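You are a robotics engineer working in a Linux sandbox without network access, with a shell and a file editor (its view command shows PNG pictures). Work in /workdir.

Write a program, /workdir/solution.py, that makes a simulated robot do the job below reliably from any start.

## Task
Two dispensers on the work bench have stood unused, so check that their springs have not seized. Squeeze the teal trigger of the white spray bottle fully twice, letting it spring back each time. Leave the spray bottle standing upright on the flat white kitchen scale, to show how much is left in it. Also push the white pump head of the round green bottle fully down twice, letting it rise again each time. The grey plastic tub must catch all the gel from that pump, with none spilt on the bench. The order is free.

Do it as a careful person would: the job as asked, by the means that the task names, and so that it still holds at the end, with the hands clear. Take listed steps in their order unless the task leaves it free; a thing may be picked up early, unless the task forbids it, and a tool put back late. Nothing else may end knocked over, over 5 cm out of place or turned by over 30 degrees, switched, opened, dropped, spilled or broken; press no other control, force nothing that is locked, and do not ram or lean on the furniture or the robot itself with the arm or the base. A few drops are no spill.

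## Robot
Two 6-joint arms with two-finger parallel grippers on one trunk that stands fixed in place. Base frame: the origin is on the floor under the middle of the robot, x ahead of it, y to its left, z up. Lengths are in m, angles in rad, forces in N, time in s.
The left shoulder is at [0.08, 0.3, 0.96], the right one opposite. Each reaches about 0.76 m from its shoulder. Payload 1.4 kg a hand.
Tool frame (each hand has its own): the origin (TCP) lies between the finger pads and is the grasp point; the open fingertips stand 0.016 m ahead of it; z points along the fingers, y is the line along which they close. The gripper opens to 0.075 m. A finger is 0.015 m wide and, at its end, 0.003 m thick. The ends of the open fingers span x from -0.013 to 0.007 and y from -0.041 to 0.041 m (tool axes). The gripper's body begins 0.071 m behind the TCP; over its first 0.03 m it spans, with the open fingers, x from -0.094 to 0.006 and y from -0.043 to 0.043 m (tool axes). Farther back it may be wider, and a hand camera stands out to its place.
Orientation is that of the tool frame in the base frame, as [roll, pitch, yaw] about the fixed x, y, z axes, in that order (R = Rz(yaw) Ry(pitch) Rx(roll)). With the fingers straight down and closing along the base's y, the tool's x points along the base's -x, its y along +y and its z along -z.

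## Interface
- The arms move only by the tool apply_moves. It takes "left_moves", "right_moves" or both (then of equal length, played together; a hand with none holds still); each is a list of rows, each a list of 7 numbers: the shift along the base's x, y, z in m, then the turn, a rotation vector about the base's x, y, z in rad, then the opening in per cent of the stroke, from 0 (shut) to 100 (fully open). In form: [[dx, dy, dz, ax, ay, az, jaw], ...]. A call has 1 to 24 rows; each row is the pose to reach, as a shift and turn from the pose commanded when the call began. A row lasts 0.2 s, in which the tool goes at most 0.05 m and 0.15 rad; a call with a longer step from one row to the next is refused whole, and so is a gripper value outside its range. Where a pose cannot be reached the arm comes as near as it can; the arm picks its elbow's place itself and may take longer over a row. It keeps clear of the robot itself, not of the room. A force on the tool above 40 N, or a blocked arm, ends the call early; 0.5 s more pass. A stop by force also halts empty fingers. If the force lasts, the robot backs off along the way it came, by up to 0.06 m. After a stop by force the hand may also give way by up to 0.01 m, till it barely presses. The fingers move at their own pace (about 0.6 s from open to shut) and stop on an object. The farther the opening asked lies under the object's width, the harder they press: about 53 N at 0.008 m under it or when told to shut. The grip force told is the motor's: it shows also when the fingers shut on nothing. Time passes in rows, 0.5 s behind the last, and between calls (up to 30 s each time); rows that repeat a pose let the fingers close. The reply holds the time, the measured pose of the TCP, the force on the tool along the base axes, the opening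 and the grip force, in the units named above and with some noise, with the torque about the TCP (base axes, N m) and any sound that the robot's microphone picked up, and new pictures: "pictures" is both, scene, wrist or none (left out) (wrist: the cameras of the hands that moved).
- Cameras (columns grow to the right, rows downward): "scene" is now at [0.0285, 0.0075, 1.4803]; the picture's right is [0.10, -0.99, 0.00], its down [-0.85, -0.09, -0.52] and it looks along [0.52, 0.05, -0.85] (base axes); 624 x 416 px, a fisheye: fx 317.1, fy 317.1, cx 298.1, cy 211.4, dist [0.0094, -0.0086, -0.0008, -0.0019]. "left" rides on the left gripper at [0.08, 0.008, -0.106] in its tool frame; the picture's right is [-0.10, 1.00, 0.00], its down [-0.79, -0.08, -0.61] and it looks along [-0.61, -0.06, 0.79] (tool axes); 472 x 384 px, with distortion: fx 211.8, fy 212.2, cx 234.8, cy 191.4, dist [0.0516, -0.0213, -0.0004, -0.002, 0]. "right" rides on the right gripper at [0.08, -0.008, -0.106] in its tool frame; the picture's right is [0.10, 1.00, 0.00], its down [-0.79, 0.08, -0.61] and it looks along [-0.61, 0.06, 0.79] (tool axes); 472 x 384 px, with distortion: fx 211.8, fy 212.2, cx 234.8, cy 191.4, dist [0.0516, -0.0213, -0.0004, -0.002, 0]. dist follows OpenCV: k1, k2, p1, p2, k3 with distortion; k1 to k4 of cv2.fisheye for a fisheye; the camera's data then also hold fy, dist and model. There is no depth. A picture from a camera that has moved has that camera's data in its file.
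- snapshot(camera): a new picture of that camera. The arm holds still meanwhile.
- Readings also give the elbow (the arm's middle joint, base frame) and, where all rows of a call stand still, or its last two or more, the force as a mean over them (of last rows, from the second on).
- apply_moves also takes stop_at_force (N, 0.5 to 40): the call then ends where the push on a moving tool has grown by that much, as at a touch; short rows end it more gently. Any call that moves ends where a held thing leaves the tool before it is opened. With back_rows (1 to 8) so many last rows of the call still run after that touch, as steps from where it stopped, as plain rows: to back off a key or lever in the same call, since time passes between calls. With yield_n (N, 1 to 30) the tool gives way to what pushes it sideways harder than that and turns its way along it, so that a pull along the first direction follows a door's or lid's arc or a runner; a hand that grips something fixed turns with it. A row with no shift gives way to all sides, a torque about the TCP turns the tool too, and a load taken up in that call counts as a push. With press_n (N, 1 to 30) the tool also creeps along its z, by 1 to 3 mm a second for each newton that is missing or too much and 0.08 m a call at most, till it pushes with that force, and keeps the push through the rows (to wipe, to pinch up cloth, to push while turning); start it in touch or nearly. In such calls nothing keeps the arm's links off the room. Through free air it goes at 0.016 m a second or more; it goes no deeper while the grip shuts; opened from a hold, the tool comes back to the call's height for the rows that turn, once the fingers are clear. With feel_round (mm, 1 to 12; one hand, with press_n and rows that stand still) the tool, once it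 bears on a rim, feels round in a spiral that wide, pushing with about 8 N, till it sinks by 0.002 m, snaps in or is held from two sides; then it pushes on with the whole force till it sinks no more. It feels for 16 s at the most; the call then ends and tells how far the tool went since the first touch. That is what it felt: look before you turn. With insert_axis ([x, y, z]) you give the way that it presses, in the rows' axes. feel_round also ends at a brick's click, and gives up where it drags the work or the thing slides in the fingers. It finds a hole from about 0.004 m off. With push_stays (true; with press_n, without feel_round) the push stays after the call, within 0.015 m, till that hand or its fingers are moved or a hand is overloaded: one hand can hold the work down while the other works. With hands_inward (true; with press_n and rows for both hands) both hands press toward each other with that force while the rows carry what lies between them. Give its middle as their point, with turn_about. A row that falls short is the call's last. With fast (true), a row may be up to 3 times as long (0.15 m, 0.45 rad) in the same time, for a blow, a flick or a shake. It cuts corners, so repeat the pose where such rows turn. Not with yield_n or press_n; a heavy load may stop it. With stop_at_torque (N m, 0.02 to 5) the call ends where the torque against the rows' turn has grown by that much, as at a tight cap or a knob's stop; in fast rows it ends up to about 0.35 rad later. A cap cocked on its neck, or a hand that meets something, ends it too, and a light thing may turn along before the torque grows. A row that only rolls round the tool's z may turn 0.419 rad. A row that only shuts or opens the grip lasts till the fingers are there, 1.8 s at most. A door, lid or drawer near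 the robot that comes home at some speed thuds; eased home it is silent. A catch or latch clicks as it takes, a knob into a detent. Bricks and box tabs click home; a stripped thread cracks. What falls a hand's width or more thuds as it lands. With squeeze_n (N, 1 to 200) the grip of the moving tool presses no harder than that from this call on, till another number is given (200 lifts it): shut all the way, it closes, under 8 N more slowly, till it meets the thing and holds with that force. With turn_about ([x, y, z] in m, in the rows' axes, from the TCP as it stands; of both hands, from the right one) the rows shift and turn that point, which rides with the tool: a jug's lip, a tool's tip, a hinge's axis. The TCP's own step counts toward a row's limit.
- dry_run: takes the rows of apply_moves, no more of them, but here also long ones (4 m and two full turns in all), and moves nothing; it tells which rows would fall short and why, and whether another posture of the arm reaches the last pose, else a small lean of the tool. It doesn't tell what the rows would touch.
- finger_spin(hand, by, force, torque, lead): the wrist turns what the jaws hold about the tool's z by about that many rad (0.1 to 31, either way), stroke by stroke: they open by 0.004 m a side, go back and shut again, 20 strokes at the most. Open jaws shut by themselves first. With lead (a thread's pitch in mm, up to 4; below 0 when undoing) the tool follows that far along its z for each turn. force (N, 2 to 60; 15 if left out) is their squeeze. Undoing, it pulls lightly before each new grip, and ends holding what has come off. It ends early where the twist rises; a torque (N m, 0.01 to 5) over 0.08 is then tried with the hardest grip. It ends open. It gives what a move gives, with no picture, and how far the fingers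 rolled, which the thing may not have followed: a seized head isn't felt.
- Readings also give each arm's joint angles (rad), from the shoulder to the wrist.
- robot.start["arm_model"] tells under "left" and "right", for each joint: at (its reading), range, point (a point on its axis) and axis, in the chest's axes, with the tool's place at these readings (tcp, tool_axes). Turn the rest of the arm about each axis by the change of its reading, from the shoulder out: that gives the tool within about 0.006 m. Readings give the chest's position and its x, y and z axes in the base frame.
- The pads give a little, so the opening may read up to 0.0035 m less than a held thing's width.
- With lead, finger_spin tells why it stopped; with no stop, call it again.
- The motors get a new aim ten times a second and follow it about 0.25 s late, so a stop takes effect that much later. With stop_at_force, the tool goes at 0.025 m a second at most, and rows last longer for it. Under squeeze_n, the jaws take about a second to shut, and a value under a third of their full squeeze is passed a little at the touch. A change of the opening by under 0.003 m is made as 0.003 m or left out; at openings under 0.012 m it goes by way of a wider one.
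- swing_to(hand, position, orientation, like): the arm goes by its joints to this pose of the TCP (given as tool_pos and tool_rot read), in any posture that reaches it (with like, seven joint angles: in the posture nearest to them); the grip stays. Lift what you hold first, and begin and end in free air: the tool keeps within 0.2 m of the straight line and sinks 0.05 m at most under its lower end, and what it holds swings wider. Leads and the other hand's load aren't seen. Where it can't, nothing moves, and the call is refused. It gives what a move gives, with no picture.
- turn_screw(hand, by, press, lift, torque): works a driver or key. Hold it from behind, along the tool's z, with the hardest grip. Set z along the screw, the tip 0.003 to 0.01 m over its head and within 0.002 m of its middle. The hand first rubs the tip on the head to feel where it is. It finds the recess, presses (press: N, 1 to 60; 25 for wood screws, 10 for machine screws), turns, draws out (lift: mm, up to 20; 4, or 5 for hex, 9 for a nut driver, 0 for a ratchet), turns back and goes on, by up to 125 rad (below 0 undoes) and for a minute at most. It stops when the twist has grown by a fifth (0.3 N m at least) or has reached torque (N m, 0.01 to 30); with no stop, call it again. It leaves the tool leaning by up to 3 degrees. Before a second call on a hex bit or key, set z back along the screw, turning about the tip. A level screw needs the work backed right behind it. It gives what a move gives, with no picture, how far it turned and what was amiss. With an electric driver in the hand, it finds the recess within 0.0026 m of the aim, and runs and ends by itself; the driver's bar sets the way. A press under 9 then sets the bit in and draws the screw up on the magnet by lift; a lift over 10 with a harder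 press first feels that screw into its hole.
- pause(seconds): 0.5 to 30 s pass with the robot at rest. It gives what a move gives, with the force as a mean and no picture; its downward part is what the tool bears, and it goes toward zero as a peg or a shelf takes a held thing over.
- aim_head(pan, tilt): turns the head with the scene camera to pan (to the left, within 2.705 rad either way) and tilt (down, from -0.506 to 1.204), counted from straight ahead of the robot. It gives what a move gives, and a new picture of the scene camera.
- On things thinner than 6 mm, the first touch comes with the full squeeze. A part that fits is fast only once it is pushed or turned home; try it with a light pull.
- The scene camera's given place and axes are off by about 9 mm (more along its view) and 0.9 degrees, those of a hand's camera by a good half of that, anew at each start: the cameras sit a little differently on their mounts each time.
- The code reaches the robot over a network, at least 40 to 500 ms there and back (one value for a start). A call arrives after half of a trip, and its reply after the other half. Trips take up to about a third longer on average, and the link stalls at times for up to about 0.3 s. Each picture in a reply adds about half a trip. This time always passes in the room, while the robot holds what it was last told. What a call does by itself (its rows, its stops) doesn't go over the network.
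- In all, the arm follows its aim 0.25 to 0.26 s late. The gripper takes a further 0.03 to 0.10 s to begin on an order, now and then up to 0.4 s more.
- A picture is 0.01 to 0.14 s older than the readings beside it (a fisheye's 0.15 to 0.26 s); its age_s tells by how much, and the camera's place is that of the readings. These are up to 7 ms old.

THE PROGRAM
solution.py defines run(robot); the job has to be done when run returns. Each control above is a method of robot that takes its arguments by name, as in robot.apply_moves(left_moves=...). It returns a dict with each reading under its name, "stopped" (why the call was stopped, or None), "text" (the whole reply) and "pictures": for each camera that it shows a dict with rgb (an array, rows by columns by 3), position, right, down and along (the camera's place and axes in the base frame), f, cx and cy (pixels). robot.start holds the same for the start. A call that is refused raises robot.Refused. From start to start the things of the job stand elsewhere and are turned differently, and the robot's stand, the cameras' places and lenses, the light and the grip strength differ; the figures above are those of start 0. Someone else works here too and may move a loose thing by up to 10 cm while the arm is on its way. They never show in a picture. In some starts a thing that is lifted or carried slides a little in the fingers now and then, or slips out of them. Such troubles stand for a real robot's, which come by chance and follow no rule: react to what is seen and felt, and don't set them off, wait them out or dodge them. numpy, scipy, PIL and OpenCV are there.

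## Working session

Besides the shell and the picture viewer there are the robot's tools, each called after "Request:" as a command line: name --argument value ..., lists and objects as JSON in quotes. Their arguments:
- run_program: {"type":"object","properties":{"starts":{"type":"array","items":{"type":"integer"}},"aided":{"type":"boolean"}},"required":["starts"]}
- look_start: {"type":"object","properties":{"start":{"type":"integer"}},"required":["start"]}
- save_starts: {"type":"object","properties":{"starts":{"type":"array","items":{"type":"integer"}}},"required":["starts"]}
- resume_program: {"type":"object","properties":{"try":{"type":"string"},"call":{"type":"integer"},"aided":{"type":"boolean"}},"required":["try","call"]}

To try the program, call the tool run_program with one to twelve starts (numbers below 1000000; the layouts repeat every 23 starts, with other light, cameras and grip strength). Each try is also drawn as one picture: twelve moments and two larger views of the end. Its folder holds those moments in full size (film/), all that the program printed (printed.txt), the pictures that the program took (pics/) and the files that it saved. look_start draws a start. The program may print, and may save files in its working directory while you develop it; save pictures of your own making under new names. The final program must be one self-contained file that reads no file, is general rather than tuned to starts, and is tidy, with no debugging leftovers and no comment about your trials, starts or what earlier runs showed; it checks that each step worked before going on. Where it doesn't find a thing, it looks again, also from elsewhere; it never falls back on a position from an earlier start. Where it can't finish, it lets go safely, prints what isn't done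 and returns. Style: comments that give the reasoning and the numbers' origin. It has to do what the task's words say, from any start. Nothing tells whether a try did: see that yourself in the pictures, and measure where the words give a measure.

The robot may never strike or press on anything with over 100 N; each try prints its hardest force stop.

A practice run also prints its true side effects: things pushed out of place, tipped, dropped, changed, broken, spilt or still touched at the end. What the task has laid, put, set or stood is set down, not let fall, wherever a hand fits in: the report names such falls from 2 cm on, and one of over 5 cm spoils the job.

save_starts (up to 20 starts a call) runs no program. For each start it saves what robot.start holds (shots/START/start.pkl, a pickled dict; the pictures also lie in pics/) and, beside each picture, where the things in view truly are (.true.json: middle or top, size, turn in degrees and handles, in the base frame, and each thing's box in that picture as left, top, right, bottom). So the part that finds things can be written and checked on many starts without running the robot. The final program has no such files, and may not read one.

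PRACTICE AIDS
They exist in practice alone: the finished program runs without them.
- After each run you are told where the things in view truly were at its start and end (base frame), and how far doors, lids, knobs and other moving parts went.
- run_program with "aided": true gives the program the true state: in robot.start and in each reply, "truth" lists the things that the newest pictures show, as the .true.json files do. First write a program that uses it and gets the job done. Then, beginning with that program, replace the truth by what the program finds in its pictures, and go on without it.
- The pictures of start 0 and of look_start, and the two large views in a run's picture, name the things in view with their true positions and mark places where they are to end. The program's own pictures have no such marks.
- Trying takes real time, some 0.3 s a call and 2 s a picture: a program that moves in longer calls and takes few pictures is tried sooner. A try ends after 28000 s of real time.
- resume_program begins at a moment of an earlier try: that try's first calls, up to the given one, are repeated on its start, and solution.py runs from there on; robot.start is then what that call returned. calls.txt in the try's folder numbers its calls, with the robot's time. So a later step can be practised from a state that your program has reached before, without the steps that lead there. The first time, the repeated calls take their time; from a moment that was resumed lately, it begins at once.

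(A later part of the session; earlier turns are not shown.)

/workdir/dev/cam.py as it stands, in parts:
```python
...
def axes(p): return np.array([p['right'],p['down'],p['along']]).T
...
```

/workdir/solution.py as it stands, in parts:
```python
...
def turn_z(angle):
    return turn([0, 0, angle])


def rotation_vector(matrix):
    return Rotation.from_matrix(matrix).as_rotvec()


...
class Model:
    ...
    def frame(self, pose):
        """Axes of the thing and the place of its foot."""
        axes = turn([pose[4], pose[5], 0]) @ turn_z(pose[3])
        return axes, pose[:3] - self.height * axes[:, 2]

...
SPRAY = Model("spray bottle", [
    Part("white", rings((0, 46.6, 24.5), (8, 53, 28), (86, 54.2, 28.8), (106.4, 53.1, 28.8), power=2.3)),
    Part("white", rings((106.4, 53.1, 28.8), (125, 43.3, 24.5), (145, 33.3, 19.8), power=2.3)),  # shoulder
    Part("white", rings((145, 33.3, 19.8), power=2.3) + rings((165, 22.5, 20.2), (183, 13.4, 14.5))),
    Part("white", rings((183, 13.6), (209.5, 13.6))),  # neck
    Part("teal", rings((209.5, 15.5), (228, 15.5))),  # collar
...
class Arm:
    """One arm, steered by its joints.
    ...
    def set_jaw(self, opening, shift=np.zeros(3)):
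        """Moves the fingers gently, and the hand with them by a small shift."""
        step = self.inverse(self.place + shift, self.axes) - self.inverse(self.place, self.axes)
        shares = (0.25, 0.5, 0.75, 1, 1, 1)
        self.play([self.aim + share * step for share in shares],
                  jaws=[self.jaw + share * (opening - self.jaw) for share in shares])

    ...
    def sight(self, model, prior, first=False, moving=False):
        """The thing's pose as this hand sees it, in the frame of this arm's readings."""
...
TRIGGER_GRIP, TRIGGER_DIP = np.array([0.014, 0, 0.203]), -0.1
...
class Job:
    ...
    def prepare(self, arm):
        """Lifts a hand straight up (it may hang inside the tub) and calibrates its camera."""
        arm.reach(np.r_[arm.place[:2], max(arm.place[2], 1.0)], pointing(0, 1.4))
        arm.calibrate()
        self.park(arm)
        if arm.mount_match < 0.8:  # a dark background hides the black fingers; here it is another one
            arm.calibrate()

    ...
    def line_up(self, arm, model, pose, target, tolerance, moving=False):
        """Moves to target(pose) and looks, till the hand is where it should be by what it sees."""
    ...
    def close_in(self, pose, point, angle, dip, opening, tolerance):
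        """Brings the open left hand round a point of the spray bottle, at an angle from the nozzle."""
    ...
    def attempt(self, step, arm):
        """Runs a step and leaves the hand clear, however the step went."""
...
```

Request:
run_program --starts '[518,519,520,521,522,523,524,525,526,527,528,529]'

```text
start 518: the program ran to its end; ended at 171 s after 131 calls; force stops 0; side effects: none; picture: runs/066_start518/film.png
truly, at the start (base frame, m): spray bottle trigger middle [0.447, 0.091, 1.085], turned to -0.0 degrees (shut 0.0, open 20.0); spray bottle middle [0.474, 0.067, 0.995], turned -42.0 degrees; kitchen scale pan top [0.548, 0.26, 0.878], turned -90.0 degrees; stain gel pump middle [0.592, -0.15, 1.038], slid to -0.0 (shut 0.0, open 0.013); kitchen scale tare button middle [0.444, 0.205, 0.879], slid to -0.0 (shut 0.0, open 0.002); kitchen scale middle [0.53, 0.26, 0.869], turned -90.0 degrees; drip tub middle [0.57, -0.2, 0.91], turned 90.0 degrees; stain gel pump bottle middle [0.57, -0.15, 0.934], turned 90.0 degrees; sponge middle [0.7, 0.32, 0.876]; face cloth middle [0.53, 0.679, 0.863], its own corners [[0.621, 0.572, 0.863], [0.638, 0.768, 0.863], [0.442, 0.783, 0.863], [0.422, 0.59, 0.864]], 100% lying open; docket pad middle [0.72, -0.42, 0.864], turned -90.0 degrees; enamel bowl middle [0.82, 0.23, 0.888], turned 90.0 degrees; dosing cup middle [0.82, 0.4, 0.898], turned -90.0 degrees; soap end middle [0.76, 0.06, 0.863], turned 110.0 degrees
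truly, at the end (base frame, m): spray bottle trigger middle [0.513, 0.306, 1.103], turned to -0.0 degrees (shut 0.0, open 20.0); spray bottle middle [0.536, 0.277, 1.013], turned -52.0 degrees; kitchen scale pan top [0.548, 0.26, 0.878], turned -90.0 degrees; stain gel pump middle [0.592, -0.15, 1.038], slid to -0.0 (shut 0.0, open 0.013); kitchen scale middle [0.53, 0.26, 0.869], turned -90.0 degrees; stain gel pump bottle middle [0.57, -0.15, 0.934], turned 90.0 degrees; drip tub middle [0.57, -0.2, 0.91], turned 90.0 degrees; sponge middle [0.7, 0.32, 0.876]; docket pad middle [0.72, -0.42, 0.864], turned -90.0 degrees
truly, parts that move: spray bottle trigger turns from 0 (shut) to 20 (open) degrees: -0 at the start, -0 to 18.7 on the way, -0 at the end; stain gel pump slides from 0 (shut) to 13 (open) mm: -0 at the start, -0 to 13 on the way, -0 at the end; kitchen scale tare button slides from 0 (shut) to 2 (open) mm: -0 at the start, -0 to -0 on the way, -0 at the end; bobble remover switch turns from 0 (shut) to 50 (open) degrees: -0 at the start, -0 to -0 on the way, -0 at the end
done

start 519: the program ran to its end; ended at 185 s after 113 calls; force stops 0; side effects: none; picture: runs/066_start519/film.png
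truly, at the start (base frame, m): spray bottle trigger middle [0.446, 0.012, 1.085], turned to -0.0 degrees (shut 0.0, open 20.0); spray bottle middle [0.448, 0.049, 0.995], turned 88.0 degrees; kitchen scale pan top [0.498, 0.26, 0.878], turned -90.0 degrees; stain gel pump middle [0.542, -0.15, 1.038], slid to -0.0 (shut 0.0, open 0.013); drip tub middle [0.52, -0.2, 0.91], turned 90.0 degrees; kitchen scale middle [0.48, 0.26, 0.869], turned -90.0 degrees; stain gel pump bottle middle [0.52, -0.15, 0.934], turned 90.0 degrees; sponge middle [0.65, 0.32, 0.876]; rubber stamp middle [0.67, -0.56, 0.899], turned -90.0 degrees; soap end middle [0.68, 0.13, 0.867], turned 60.0 degrees; face cloth middle [0.48, 0.679, 0.863], its own corners [[0.571, 0.572, 0.863], [0.588, 0.768, 0.863], [0.392, 0.783, 0.863], [0.372, 0.59, 0.864]], 100% lying open; button blank dish middle [0.81, -0.44, 0.867], turned -90.0 degrees; knitted wool mat middle [0.828, -0.228, 0.863], its own corners [[0.919, -0.325, 0.863], [0.911, -0.128, 0.863], [0.742, -0.133, 0.863], [0.75, -0.33, 0.863]], 100% lying open
truly, at the end (base frame, m): spray bottle trigger middle [0.514, 0.229, 1.103], turned to -0.0 degrees (shut 0.0, open 20.0); spray bottle middle [0.498, 0.262, 1.013], turned 116.0 degrees; kitchen scale pan top [0.498, 0.26, 0.878], turned -90.0 degrees; stain gel pump middle [0.542, -0.15, 1.038], slid to -0.0 (shut 0.0, open 0.013); kitchen scale middle [0.48, 0.26, 0.869], turned -90.0 degrees; stain gel pump bottle middle [0.52, -0.15, 0.934], turned 90.0 degrees; drip tub middle [0.52, -0.2, 0.91], turned 90.0 degrees; sponge middle [0.65, 0.32, 0.876]; docket pad middle [0.67, -0.42, 0.864], turned -90.0 degrees
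truly, parts that move: spray bottle trigger turns from 0 (shut) to 20 (open) degrees: -0 at the start, -0 to 20 on the way, -0 at the end; stain gel pump slides from 0 (shut) to 13 (open) mm: -0 at the start, -0 to 13 on the way, -0 at the end; kitchen scale tare button slides from 0 (shut) to 2 (open) mm: -0 at the start, -0 to -0 on the way, -0 at the end; bobble remover switch turns from 0 (shut) to 50 (open) degrees: -0 at the start, -0 to -0 on the way, -0 at the end
done

start 520: the program ran to its end; ended at 155 s after 125 calls; force stops 0; side effects: none; picture: runs/066_start520/film.png
truly, at the start (base frame, m): spray bottle trigger middle [0.505, 0.064, 1.085], turned to -0.0 degrees (shut 0.0, open 20.0); spray bottle middle [0.498, 0.1, 0.995], turned 101.0 degrees; kitchen scale pan top [0.498, 0.26, 0.878], turned -90.0 degrees; stain gel pump middle [0.542, -0.15, 1.038], slid to -0.0 (shut 0.0, open 0.013); drip tub middle [0.52, -0.2, 0.91], turned 90.0 degrees; kitchen scale middle [0.48, 0.26, 0.869], turned -90.0 degrees; stain gel pump bottle middle [0.52, -0.15, 0.934], turned 90.0 degrees; sponge middle [0.65, 0.32, 0.876]; rubber stamp middle [0.67, -0.56, 0.899], turned -90.0 degrees; face cloth middle [0.48, 0.679, 0.863], its own corners [[0.571, 0.572, 0.863], [0.588, 0.768, 0.863], [0.392, 0.783, 0.863], [0.372, 0.59, 0.864]], 100% lying open; knitted wool mat middle [0.828, -0.228, 0.863], its own corners [[0.919, -0.325, 0.863], [0.911, -0.128, 0.863], [0.742, -0.133, 0.863], [0.75, -0.33, 0.863]], 100% lying open; button blank dish middle [0.81, -0.44, 0.867], turned -90.0 degrees
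truly, at the end (base frame, m): spray bottle trigger middle [0.512, 0.219, 1.103], turned to -0.0 degrees (shut 0.0, open 20.0); spray bottle middle [0.496, 0.252, 1.013], turned 115.0 degrees; stain gel pump middle [0.542, -0.15, 1.038], slid to -0.0 (shut 0.0, open 0.013); kitchen scale middle [0.48, 0.26, 0.869], turned -90.0 degrees; stain gel pump bottle middle [0.52, -0.15, 0.934], turned 90.0 degrees; drip tub middle [0.52, -0.2, 0.91], turned 90.0 degrees; sponge middle [0.65, 0.32, 0.876]; docket pad middle [0.67, -0.42, 0.864], turned -90.0 degrees
truly, parts that move: spray bottle trigger turns from 0 (shut) to 20 (open) degrees: -0 at the start, -0 to 20 on the way, -0 at the end; stain gel pump slides from 0 (shut) to 13 (open) mm: -0 at the start, -0 to 13 on the way, -0 at the end; kitchen scale tare button slides from 0 (shut) to 2 (open) mm: -0 at the start, -0 to -0 on the way, -0 at the end; bobble remover switch turns from 0 (shut) to 50 (open) degrees: -0 at the start, -0 to -0 on the way, -0 at the end
done

start 521: the program ran to its end; ended at 237 s after 130 calls; force stops 0; side effects: none; picture: runs/066_start521/film.png
truly, at the start (base frame, m): spray bottle trigger middle [0.407, 0.157, 1.085], turned to -0.0 degrees (shut 0.0, open 20.0); spray bottle middle [0.444, 0.156, 0.995], turned -2.0 degrees; stain gel pump middle [0.592, -0.1, 1.038], slid to -0.0 (shut 0.0, open 0.013); kitchen scale tare button middle [0.444, 0.255, 0.879], slid to -0.0 (shut 0.0, open 0.002); kitchen scale middle [0.53, 0.31, 0.869], turned -90.0 degrees; drip tub middle [0.57, -0.15, 0.91], turned 90.0 degrees; sponge middle [0.7, 0.37, 0.876]; stain gel pump bottle middle [0.57, -0.1, 0.934], turned 90.0 degrees; soap end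 middle [0.73, 0.18, 0.867], turned 60.0 degrees; soap end middle [0.76, 0.11, 0.863], turned 110.0 degrees; docket pad middle [0.72, -0.37, 0.864], turned -90.0 degrees; enamel bowl middle [0.82, 0.28, 0.888], turned 90.0 degrees; dosing cup middle [0.82, 0.45, 0.898], turned -90.0 degrees
truly, at the end (base frame, m): spray bottle trigger middle [0.509, 0.345, 1.103], turned to -0.0 degrees (shut 0.0, open 20.0); spray bottle middle [0.535, 0.319, 1.013], turned -45.0 degrees; kitchen scale pan top [0.548, 0.31, 0.878], turned -90.0 degrees; stain gel pump middle [0.592, -0.1, 1.038], slid to -0.0 (shut 0.0, open 0.013); kitchen scale middle [0.53, 0.31, 0.869], turned -90.0 degrees; drip tub middle [0.57, -0.15, 0.91], turned 90.0 degrees; stain gel pump bottle middle [0.57, -0.1, 0.934], turned 90.0 degrees; sponge middle [0.7, 0.37, 0.876]
truly, parts that move: spray bottle trigger turns from 0 (shut) to 20 (open) degrees: -0 at the start, -0 to 20 on the way, -0 at the end; stain gel pump slides from 0 (shut) to 13 (open) mm: -0 at the start, -0 to 13 on the way, -0 at the end; kitchen scale tare button slides from 0 (shut) to 2 (open) mm: -0 at the start, -0 to -0 on the way, -0 at the end; bobble remover switch turns from 0 (shut) to 50 (open) degrees: -0 at the start, -0 to -0 on the way, -0 at the end
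setback: the left arm was stopped: stopped in row 6 (left hand): the held thing left the tool; the commanded pose is now the measured one
done

start 522: the program ran to its end; ended at 179 s after 110 calls; force stops 0; side effects: none; picture: runs/066_start522/film.png
truly, at the start (base frame, m): spray bottle trigger middle [0.518, 0.175, 1.085], turned to -0.0 degrees (shut 0.0, open 20.0); spray bottle middle [0.534, 0.142, 0.995], turned -64.0 degrees; kitchen scale pan top [0.498, 0.31, 0.878], turned -90.0 degrees; stain gel pump middle [0.542, -0.1, 1.038], slid to -0.0 (shut 0.0, open 0.013); kitchen scale tare button middle [0.394, 0.255, 0.879], slid to -0.0 (shut 0.0, open 0.002); drip tub middle [0.52, -0.15, 0.91], turned 90.0 degrees; kitchen scale middle [0.48, 0.31, 0.869], turned -90.0 degrees; stain gel pump bottle middle [0.52, -0.1, 0.934], turned 90.0 degrees; sponge middle [0.65, 0.37, 0.876]; rubber stamp middle [0.67, -0.51, 0.899], turned -90.0 degrees; knitted wool mat middle [0.828, -0.178, 0.863], its own corners [[0.919, -0.275, 0.863], [0.911, -0.078, 0.863], [0.742, -0.083, 0.863], [0.75, -0.28, 0.863]], 100% lying open; bobble remover middle [0.79, -0.02, 0.914], turned -90.0 degrees
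truly, at the end (base frame, m): spray bottle trigger middle [0.466, 0.346, 1.103], turned to -0.0 degrees (shut 0.0, open 20.0); spray bottle middle [0.49, 0.319, 1.013], turned -47.0 degrees; kitchen scale pan top [0.498, 0.31, 0.878], turned -90.0 degrees; stain gel pump middle [0.542, -0.1, 1.038], slid to -0.0 (shut 0.0, open 0.013); kitchen scale middle [0.48, 0.31, 0.869], turned -90.0 degrees; drip tub middle [0.52, -0.15, 0.91], turned 90.0 degrees; stain gel pump bottle middle [0.52, -0.1, 0.934], turned 90.0 degrees; sponge middle [0.65, 0.37, 0.876]; docket pad middle [0.67, -0.37, 0.864], turned -90.0 degrees; rubber stamp middle [0.67, -0.51, 0.899], turned -90.0 degrees; soap end middle [0.68, 0.18, 0.867], turned 60.0 degrees
truly, parts that move: spray bottle trigger turns from 0 (shut) to 20 (open) degrees: -0 at the start, -0 to 20 on the way, -0 at the end; stain gel pump slides from 0 (shut) to 13 (open) mm: -0 at the start, -0 to 13 on the way, -0 at the end; kitchen scale tare button slides from 0 (shut) to 2 (open) mm: -0 at the start, -0 to -0 on the way, -0 at the end; bobble remover switch turns from 0 (shut) to 50 (open) degrees: -0 at the start, -0 to -0 on the way, -0 at the end
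done

start 523: the program ran to its end; ended at 184 s after 133 calls; force stops 0; side effects: none; picture: runs/066_start523/film.png
truly, at the start (base frame, m): spray bottle trigger middle [0.385, 0.101, 1.085], turned to -0.0 degrees (shut 0.0, open 20.0); spray bottle middle [0.418, 0.118, 0.995], turned 28.0 degrees; kitchen scale pan top [0.498, 0.31, 0.878], turned -90.0 degrees; stain gel pump middle [0.542, -0.1, 1.038], slid to -0.0 (shut 0.0, open 0.013); kitchen scale tare button middle [0.394, 0.255, 0.879], slid to -0.0 (shut 0.0, open 0.002); drip tub middle [0.52, -0.15, 0.91], turned 90.0 degrees; kitchen scale middle [0.48, 0.31, 0.869], turned -90.0 degrees; stain gel pump bottle middle [0.52, -0.1, 0.934], turned 90.0 degrees; sponge middle [0.65, 0.37, 0.876]; rubber stamp middle [0.67, -0.51, 0.899], turned -90.0 degrees; knitted wool mat middle [0.828, -0.178, 0.863], its own corners [[0.919, -0.275, 0.863], [0.911, -0.078, 0.863], [0.742, -0.083, 0.863], [0.75, -0.28, 0.863]], 100% lying open; bobble remover middle [0.79, -0.02, 0.914], turned -90.0 degrees; soap end middle [0.71, 0.11, 0.863], turned 110.0 degrees; button blank dish middle [0.81, -0.39, 0.867], turned -90.0 degrees
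truly, at the end (base frame, m): spray bottle trigger middle [0.472, 0.279, 1.103], turned to -0.0 degrees (shut 0.0, open 20.0); spray bottle middle [0.499, 0.304, 1.013], turned 44.0 degrees; stain gel pump middle [0.542, -0.1, 1.038], slid to -0.0 (shut 0.0, open 0.013); kitchen scale middle [0.48, 0.31, 0.869], turned -90.0 degrees; drip tub middle [0.52, -0.15, 0.91], turned 90.0 degrees; stain gel pump bottle middle [0.52, -0.1, 0.934], turned 90.0 degrees; sponge middle [0.65, 0.37, 0.876]; docket pad middle [0.67, -0.37, 0.864], turned -90.0 degrees; rubber stamp middle [0.67, -0.51, 0.899], turned -90.0 degrees; soap end middle [0.68, 0.18, 0.867], turned 60.0 degrees
truly, parts that move: spray bottle trigger turns from 0 (shut) to 20 (open) degrees: -0 at the start, -0 to 20 on the way, -0 at the end; stain gel pump slides from 0 (shut) to 13 (open) mm: -0 at the start, -0 to 13 on the way, -0 at the end; kitchen scale tare button slides from 0 (shut) to 2 (open) mm: -0 at the start, -0 to -0 on the way, -0 at the end; bobble remover switch turns from 0 (shut) to 50 (open) degrees: -0 at the start, -0 to -0 on the way, -0 at the end
done

start 524: the program ran to its end; ended at 179 s after 130 calls; force stops 0; side effects: none; picture: runs/066_start524/film.png
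truly, at the start (base frame, m): spray bottle trigger middle [0.457, -0.003, 1.085], turned to -0.0 degrees (shut 0.0, open 20.0); spray bottle middle [0.494, 0.0, 0.995], turned 5.0 degrees; kitchen scale pan top [0.548, 0.21, 0.878], turned -90.0 degrees; stain gel pump middle [0.592, -0.2, 1.038], slid to -0.0 (shut 0.0, open 0.013); kitchen scale tare button middle [0.444, 0.155, 0.879], slid to -0.0 (shut 0.0, open 0.002); kitchen scale middle [0.53, 0.21, 0.869], turned -90.0 degrees; drip tub middle [0.57, -0.25, 0.91], turned 90.0 degrees; stain gel pump bottle middle [0.57, -0.2, 0.934], turned 90.0 degrees; sponge middle [0.7, 0.27, 0.876]; face cloth middle [0.53, 0.629, 0.863], its own corners [[0.621, 0.522, 0.863], [0.638, 0.718, 0.863], [0.442, 0.733, 0.863], [0.422, 0.54, 0.864]], 100% lying open; soap end middle [0.73, 0.08, 0.867], turned 60.0 degrees; dosing cup middle [0.82, 0.35, 0.898], turned -90.0 degrees; enamel bowl middle [0.82, 0.18, 0.888], turned 90.0 degrees; stirring paddle middle [0.72, 0.6, 0.865], turned 110.0 degrees; docket pad middle [0.72, -0.47, 0.864], turned -90.0 degrees
truly, at the end (base frame, m): spray bottle trigger middle [0.51, 0.192, 1.103], turned to -0.0 degrees (shut 0.0, open 20.0); spray bottle middle [0.543, 0.208, 1.013], turned 26.0 degrees; stain gel pump middle [0.592, -0.2, 1.038], slid to -0.0 (shut 0.0, open 0.013); stain gel pump bottle middle [0.57, -0.2, 0.934], turned 90.0 degrees; kitchen scale middle [0.53, 0.21, 0.869], turned -90.0 degrees; drip tub middle [0.57, -0.25, 0.91], turned 90.0 degrees; sponge middle [0.7, 0.27, 0.876]; face cloth middle [0.53, 0.629, 0.863], its own corners [[0.621, 0.522, 0.863], [0.638, 0.718, 0.863], [0.442, 0.733, 0.863], [0.422, 0.54, 0.864]], 100% lying open
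truly, parts that move: spray bottle trigger turns from 0 (shut) to 20 (open) degrees: -0 at the start, -0 to 20 on the way, -0 at the end; stain gel pump slides from 0 (shut) to 13 (open) mm: -0 at the start, -0 to 13 on the way, -0 at the end; kitchen scale tare button slides from 0 (shut) to 2 (open) mm: -0 at the start, -0 to -0 on the way, -0 at the end; bobble remover switch turns from 0 (shut) to 50 (open) degrees: -0 at the start, -0 to -0 on the way, -0 at the end
done

start 525: the program ran to its end; ended at 186 s after 132 calls; force stops 0; side effects: none; picture: runs/066_start525/film.png
truly, at the start (base frame, m): spray bottle trigger middle [0.635, 0.103, 1.085], turned to -0.0 degrees (shut 0.0, open 20.0); spray bottle middle [0.612, 0.131, 0.995], turned 129.0 degrees; stain gel pump middle [0.592, -0.1, 1.038], slid to -0.0 (shut 0.0, open 0.013); kitchen scale tare button middle [0.444, 0.255, 0.879], slid to -0.0 (shut 0.0, open 0.002); kitchen scale middle [0.53, 0.31, 0.869], turned -90.0 degrees; drip tub middle [0.57, -0.15, 0.91], turned 90.0 degrees; sponge middle [0.7, 0.37, 0.876]; stain gel pump bottle middle [0.57, -0.1, 0.934], turned 90.0 degrees; docket pad middle [0.72, -0.37, 0.864], turned -90.0 degrees; enamel bowl middle [0.82, 0.28, 0.888], turned 90.0 degrees; dosing cup middle [0.82, 0.45, 0.898], turned -90.0 degrees
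truly, at the end (base frame, m): spray bottle trigger middle [0.569, 0.278, 1.103], turned to -0.0 degrees (shut 0.0, open 20.0); spray bottle middle [0.547, 0.306, 1.013], turned 128.0 degrees; kitchen scale pan top [0.548, 0.31, 0.878], turned -90.0 degrees; stain gel pump middle [0.592, -0.1, 1.038], slid to -0.0 (shut 0.0, open 0.013); kitchen scale middle [0.53, 0.31, 0.869], turned -90.0 degrees; drip tub middle [0.57, -0.15, 0.91], turned 90.0 degrees; stain gel pump bottle middle [0.57, -0.1, 0.934], turned 90.0 degrees; sponge middle [0.7, 0.37, 0.876]
truly, parts that move: spray bottle trigger turns from 0 (shut) to 20 (open) degrees: -0 at the start, -0 to 20 on the way, -0 at the end; stain gel pump slides from 0 (shut) to 13 (open) mm: -0 at the start, -0 to 13 on the way, -0 at the end; kitchen scale tare button slides from 0 (shut) to 2 (open) mm: -0 at the start, -0 to -0 on the way, -0 at the end; bobble remover switch turns from 0 (shut) to 50 (open) degrees: -0 at the start, -0 to -0 on the way, -0 at the end
done

start 526: the program ran to its end; ended at 158 s after 125 calls; force stops 0; side effects: none; picture: runs/066_start526/film.png
truly, at the start (base frame, m): spray bottle trigger middle [0.476, 0.036, 1.085], turned to -0.0 degrees (shut 0.0, open 20.0); spray bottle middle [0.469, 0.072, 0.995], turned 102.0 degrees; kitchen scale pan top [0.548, 0.26, 0.878], turned -90.0 degrees; stain gel pump middle [0.592, -0.15, 1.038], slid to -0.0 (shut 0.0, open 0.013); kitchen scale middle [0.53, 0.26, 0.869], turned -90.0 degrees; drip tub middle [0.57, -0.2, 0.91], turned 90.0 degrees; sponge middle [0.7, 0.32, 0.876]; stain gel pump bottle middle [0.57, -0.15, 0.934], turned 90.0 degrees; enamel bowl middle [0.82, 0.23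, 0.888], turned 90.0 degrees; docket pad middle [0.72, -0.42, 0.864], turned -90.0 degrees; dosing cup middle [0.82, 0.4, 0.898], turned -90.0 degrees
truly, at the end (base frame, m): spray bottle trigger middle [0.564, 0.228, 1.103], turned to -0.0 degrees (shut 0.0, open 20.0); spray bottle middle [0.548, 0.261, 1.013], turned 115.0 degrees; kitchen scale pan top [0.548, 0.26, 0.878], turned -90.0 degrees; stain gel pump middle [0.592, -0.15, 1.038], slid to -0.0 (shut 0.0, open 0.013); kitchen scale middle [0.53, 0.26, 0.869], turned -90.0 degrees; stain gel pump bottle middle [0.57, -0.15, 0.934], turned 90.0 degrees; drip tub middle [0.57, -0.2, 0.91], turned 90.0 degrees; sponge middle [0.7, 0.32, 0.876]
truly, parts that move: spray bottle trigger turns from 0 (shut) to 20 (open) degrees: -0 at the start, -0 to 20 on the way, -0 at the end; stain gel pump slides from 0 (shut) to 13 (open) mm: -0 at the start, -0 to 13 on the way, -0 at the end; kitchen scale tare button slides from 0 (shut) to 2 (open) mm: -0 at the start, -0 to -0 on the way, -0 at the end; bobble remover switch turns from 0 (shut) to 50 (open) degrees: -0 at the start, -0 to -0 on the way, -0 at the end
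done

start 527: the program ran to its end; ended at 178 s after 141 calls; force stops 0; side effects: none; picture: runs/066_start527/film.png
truly, at the start (base frame, m): spray bottle middle [0.551, 0.112, 0.995], turned 176.0 degrees; kitchen scale pan top [0.548, 0.26, 0.878], turned -90.0 degrees; stain gel pump middle [0.592, -0.15, 1.038], slid to -0.0 (shut 0.0, open 0.013); kitchen scale tare button middle [0.444, 0.205, 0.879], slid to -0.0 (shut 0.0, open 0.002); kitchen scale middle [0.53, 0.26, 0.869], turned -90.0 degrees; drip tub middle [0.57, -0.2, 0.91], turned 90.0 degrees; sponge middle [0.7, 0.32, 0.876]; stain gel pump bottle middle [0.57, -0.15, 0.934], turned 90.0 degrees; soap end middle [0.73, 0.13, 0.867], turned 60.0 degrees; face cloth middle [0.53, 0.679, 0.863], its own corners [[0.621, 0.572, 0.863], [0.638, 0.768, 0.863], [0.442, 0.783, 0.863], [0.422, 0.59, 0.864]], 100% lying open; enamel bowl middle [0.82, 0.23, 0.888], turned 90.0 degrees; docket pad middle [0.72, -0.42, 0.864], turned -90.0 degrees; dosing cup middle [0.82, 0.4, 0.898], turned -90.0 degrees; soap end middle [0.76, 0.06, 0.863], turned 110.0 degrees
truly, at the end (base frame, m): spray bottle trigger middle [0.561, 0.227, 1.103], turned to -0.0 degrees (shut 0.0, open 20.0); spray bottle middle [0.542, 0.258, 1.013], turned 122.0 degrees; stain gel pump middle [0.592, -0.15, 1.038], slid to -0.0 (shut 0.0, open 0.013); kitchen scale middle [0.53, 0.26, 0.869], turned -90.0 degrees; stain gel pump bottle middle [0.57, -0.15, 0.934], turned 90.0 degrees; drip tub middle [0.57, -0.2, 0.91], turned 90.0 degrees; sponge middle [0.7, 0.32, 0.876]
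truly, parts that move: stain gel pump slides from 0 (shut) to 13 (open) mm: -0 at the start, -0 to 13 on the way, -0 at the end; kitchen scale tare button slides from 0 (shut) to 2 (open) mm: -0 at the start, -0 to -0 on the way, -0 at the end; spray bottle trigger turns from 0 (shut) to 20 (open) degrees: -0 at the start, -0 to 20 on the way, -0 at the end; bobble remover switch turns from 0 (shut) to 50 (open) degrees: -0 at the start, -0 to -0 on the way, -0 at the end
setback: the right arm was stopped: stopped in row 1 (right hand): the arm was blocked (hand on something outside); the commanded pose is now the measured one
done

start 528: the program ran to its end; ended at 169 s after 135 calls; force stops 0; side effects: none; picture: runs/066_start528/film.png
truly, at the start (base frame, m): spray bottle trigger middle [0.519, -0.019, 1.085], turned to -0.0 degrees (shut 0.0, open 20.0); spray bottle middle [0.49, 0.003, 0.995], turned 142.0 degrees; kitchen scale pan top [0.548, 0.21, 0.878], turned -90.0 degrees; stain gel pump middle [0.592, -0.2, 1.038], slid to -0.0 (shut 0.0, open 0.013); kitchen scale tare button middle [0.444, 0.155, 0.879], slid to -0.0 (shut 0.0, open 0.002); kitchen scale middle [0.53, 0.21, 0.869], turned -90.0 degrees; drip tub middle [0.57, -0.25, 0.91], turned 90.0 degrees; stain gel pump bottle middle [0.57, -0.2, 0.934], turned 90.0 degrees; sponge middle [0.7, 0.27, 0.876]; face cloth middle [0.53, 0.629, 0.863], its own corners [[0.621, 0.522, 0.863], [0.638, 0.718, 0.863], [0.442, 0.733, 0.863], [0.422, 0.54, 0.864]], 100% lying open; soap end middle [0.73, 0.08, 0.867], turned 60.0 degrees; dosing cup middle [0.82, 0.35, 0.898], turned -90.0 degrees; enamel bowl middle [0.82, 0.18, 0.888], turned 90.0 degrees; stirring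 paddle middle [0.72, 0.6, 0.865], turned 110.0 degrees; docket pad middle [0.72, -0.47, 0.864], turned -90.0 degrees
truly, at the end (base frame, m): spray bottle trigger middle [0.563, 0.178, 1.103], turned to -0.0 degrees (shut 0.0, open 20.0); spray bottle middle [0.546, 0.211, 1.013], turned 117.0 degrees; kitchen scale pan top [0.548, 0.21, 0.878], turned -90.0 degrees; stain gel pump middle [0.592, -0.2, 1.038], slid to -0.0 (shut 0.0, open 0.013); stain gel pump bottle middle [0.57, -0.2, 0.934], turned 90.0 degrees; drip tub middle [0.57, -0.25, 0.91], turned 90.0 degrees; kitchen scale middle [0.53, 0.21, 0.869], turned -90.0 degrees; sponge middle [0.7, 0.27, 0.876]; face cloth middle [0.53, 0.629, 0.863], its own corners [[0.621, 0.522, 0.863], [0.638, 0.718, 0.863], [0.442, 0.733, 0.863], [0.422, 0.54, 0.864]], 100% lying open
truly, parts that move: spray bottle trigger turns from 0 (shut) to 20 (open) degrees: -0 at the start, -0 to 20 on the way, -0 at the end; stain gel pump slides from 0 (shut) to 13 (open) mm: -0 at the start, -0 to 13 on the way, -0 at the end; kitchen scale tare button slides from 0 (shut) to 2 (open) mm: -0 at the start, -0 to -0 on the way, -0 at the end; bobble remover switch turns from 0 (shut) to 50 (open) degrees: -0 at the start, -0 to -0 on the way, -0 at the end
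done

start 529: the program ran to its end; ended at 174 s after 131 calls; force stops 0; side effects: none; picture: runs/066_start529/film.png
truly, at the start (base frame, m): spray bottle trigger middle [0.504, 0.043, 1.085], turned to -0.0 degrees (shut 0.0, open 20.0); spray bottle middle [0.532, 0.066, 0.995], turned 39.0 degrees; kitchen scale pan top [0.548, 0.26, 0.878], turned -90.0 degrees; stain gel pump middle [0.592, -0.15, 1.038], slid to -0.0 (shut 0.0, open 0.013); kitchen scale tare button middle [0.444, 0.205, 0.879], slid to -0.0 (shut 0.0, open 0.002); kitchen scale middle [0.53, 0.26, 0.869], turned -90.0 degrees; drip tub middle [0.57, -0.2, 0.91], turned 90.0 degrees; sponge middle [0.7, 0.32, 0.876]; stain gel pump bottle middle [0.57, -0.15, 0.934], turned 90.0 degrees; soap end middle [0.73, 0.13, 0.867], turned 60.0 degrees; face cloth middle [0.53, 0.679, 0.863], its own corners [[0.621, 0.572, 0.863], [0.638, 0.768, 0.863], [0.442, 0.783, 0.863], [0.422, 0.59, 0.864]], 100% lying open; enamel bowl middle [0.82, 0.23, 0.888], turned 90.0 degrees; docket pad middle [0.72, -0.42, 0.864], turned -90.0 degrees; dosing cup middle [0.82, 0.4, 0.898], turned -90.0 degrees; soap end middle [0.76, 0.06, 0.863], turned 110.0 degrees
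truly, at the end (base frame, m): spray bottle trigger middle [0.517, 0.235, 1.103], turned to -0.0 degrees (shut 0.0, open 20.0); spray bottle middle [0.544, 0.26, 1.013], turned 42.0 degrees; stain gel pump middle [0.592, -0.15, 1.038], slid to -0.0 (shut 0.0, open 0.013); kitchen scale middle [0.53, 0.26, 0.869], turned -90.0 degrees; stain gel pump bottle middle [0.57, -0.15, 0.934], turned 90.0 degrees; drip tub middle [0.57, -0.2, 0.91], turned 90.0 degrees; sponge middle [0.7, 0.32, 0.876]
truly, parts that move: spray bottle trigger turns from 0 (shut) to 20 (open) degrees: -0 at the start, -0 to 20 on the way, -0 at the end; stain gel pump slides from 0 (shut) to 13 (open) mm: -0 at the start, -0 to 13 on the way, -0 at the end; kitchen scale tare button slides from 0 (shut) to 2 (open) mm: -0 at the start, -0 to -0 on the way, -0 at the end; bobble remover switch turns from 0 (shut) to 50 (open) degrees: -0 at the start, -0 to -0 on the way, -0 at the end
done
```

```bash
cd /workdir && cat > dev/stages.py <<'E'
_read=Arm.read
def read(self,reply):
    _read(self,reply);self.grip=reply[self.side+'_grasp_force']
Arm.read=read
PLAN=[(64,60,56),(64,60,56),(62,58),(60,)]
def squeeze(self,bottle,angle):
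    arm=self.left
    point=TRIGGER_GRIP-0.002*turn_z(angle)[:,0]
    pose,target=self.close_in(bottle,point,angle,TRIGGER_DIP,100,0.0022)
    while self.squeezes<len(PLAN):
        follow=-0.005*SPRAY.frame(pose)[0][:,0];arm.heard='';out=[]
        y0=TRUTH['spray bottle']['yaw'];skew=np.degrees(rotation_vector(target(pose)[1]@arm.axes.T))[2]
        try:
            for k,jaw in enumerate(PLAN[self.squeezes]):
                arm.set_jaw(jaw,follow*(k==0));g=arm.gap;f=arm.grip
                try: t=arm.sight(SPRAY,pose,moving=True)[6]
                except Setback: t=-9
                out.append('%d: gap %.1f F %.0f %s seen %.2f true %.1f dyaw %.0f'%(jaw,1000*g,f,'C' if 'click' in arm.heard else '-',t,TRUTH['spray bottle trigger']['now'],TRUTH['spray bottle']['yaw']-y0));arm.heard=''
        except Setback as e: out.append('STOP '+str(e)[30:80])
        print('skew %2.0f |'%skew,' | '.join(out));self.squeezes+=1
        arm.set_jaw(100,-follow)
        pose=arm.sight(SPRAY,pose,moving=True)
        if self.squeezes<len(PLAN): pose=self.line_up(arm,SPRAY,np.r_[pose[:6],0],target,0.0022)
Job.squeeze=squeeze
def _run(robot):
    job = Job(robot)
    for arm in (job.left, job.right):
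        job.attempt(lambda: job.prepare(arm), arm)
    for _ in range(6):
        if job.squeezes<2: job.attempt(job.spray_step, job.left)
E
cat src/[0-9]_*.py dev/dbg.py dev/stages.py > solution.py; python -m py_compile solution.py
```

```text
(no output)
```

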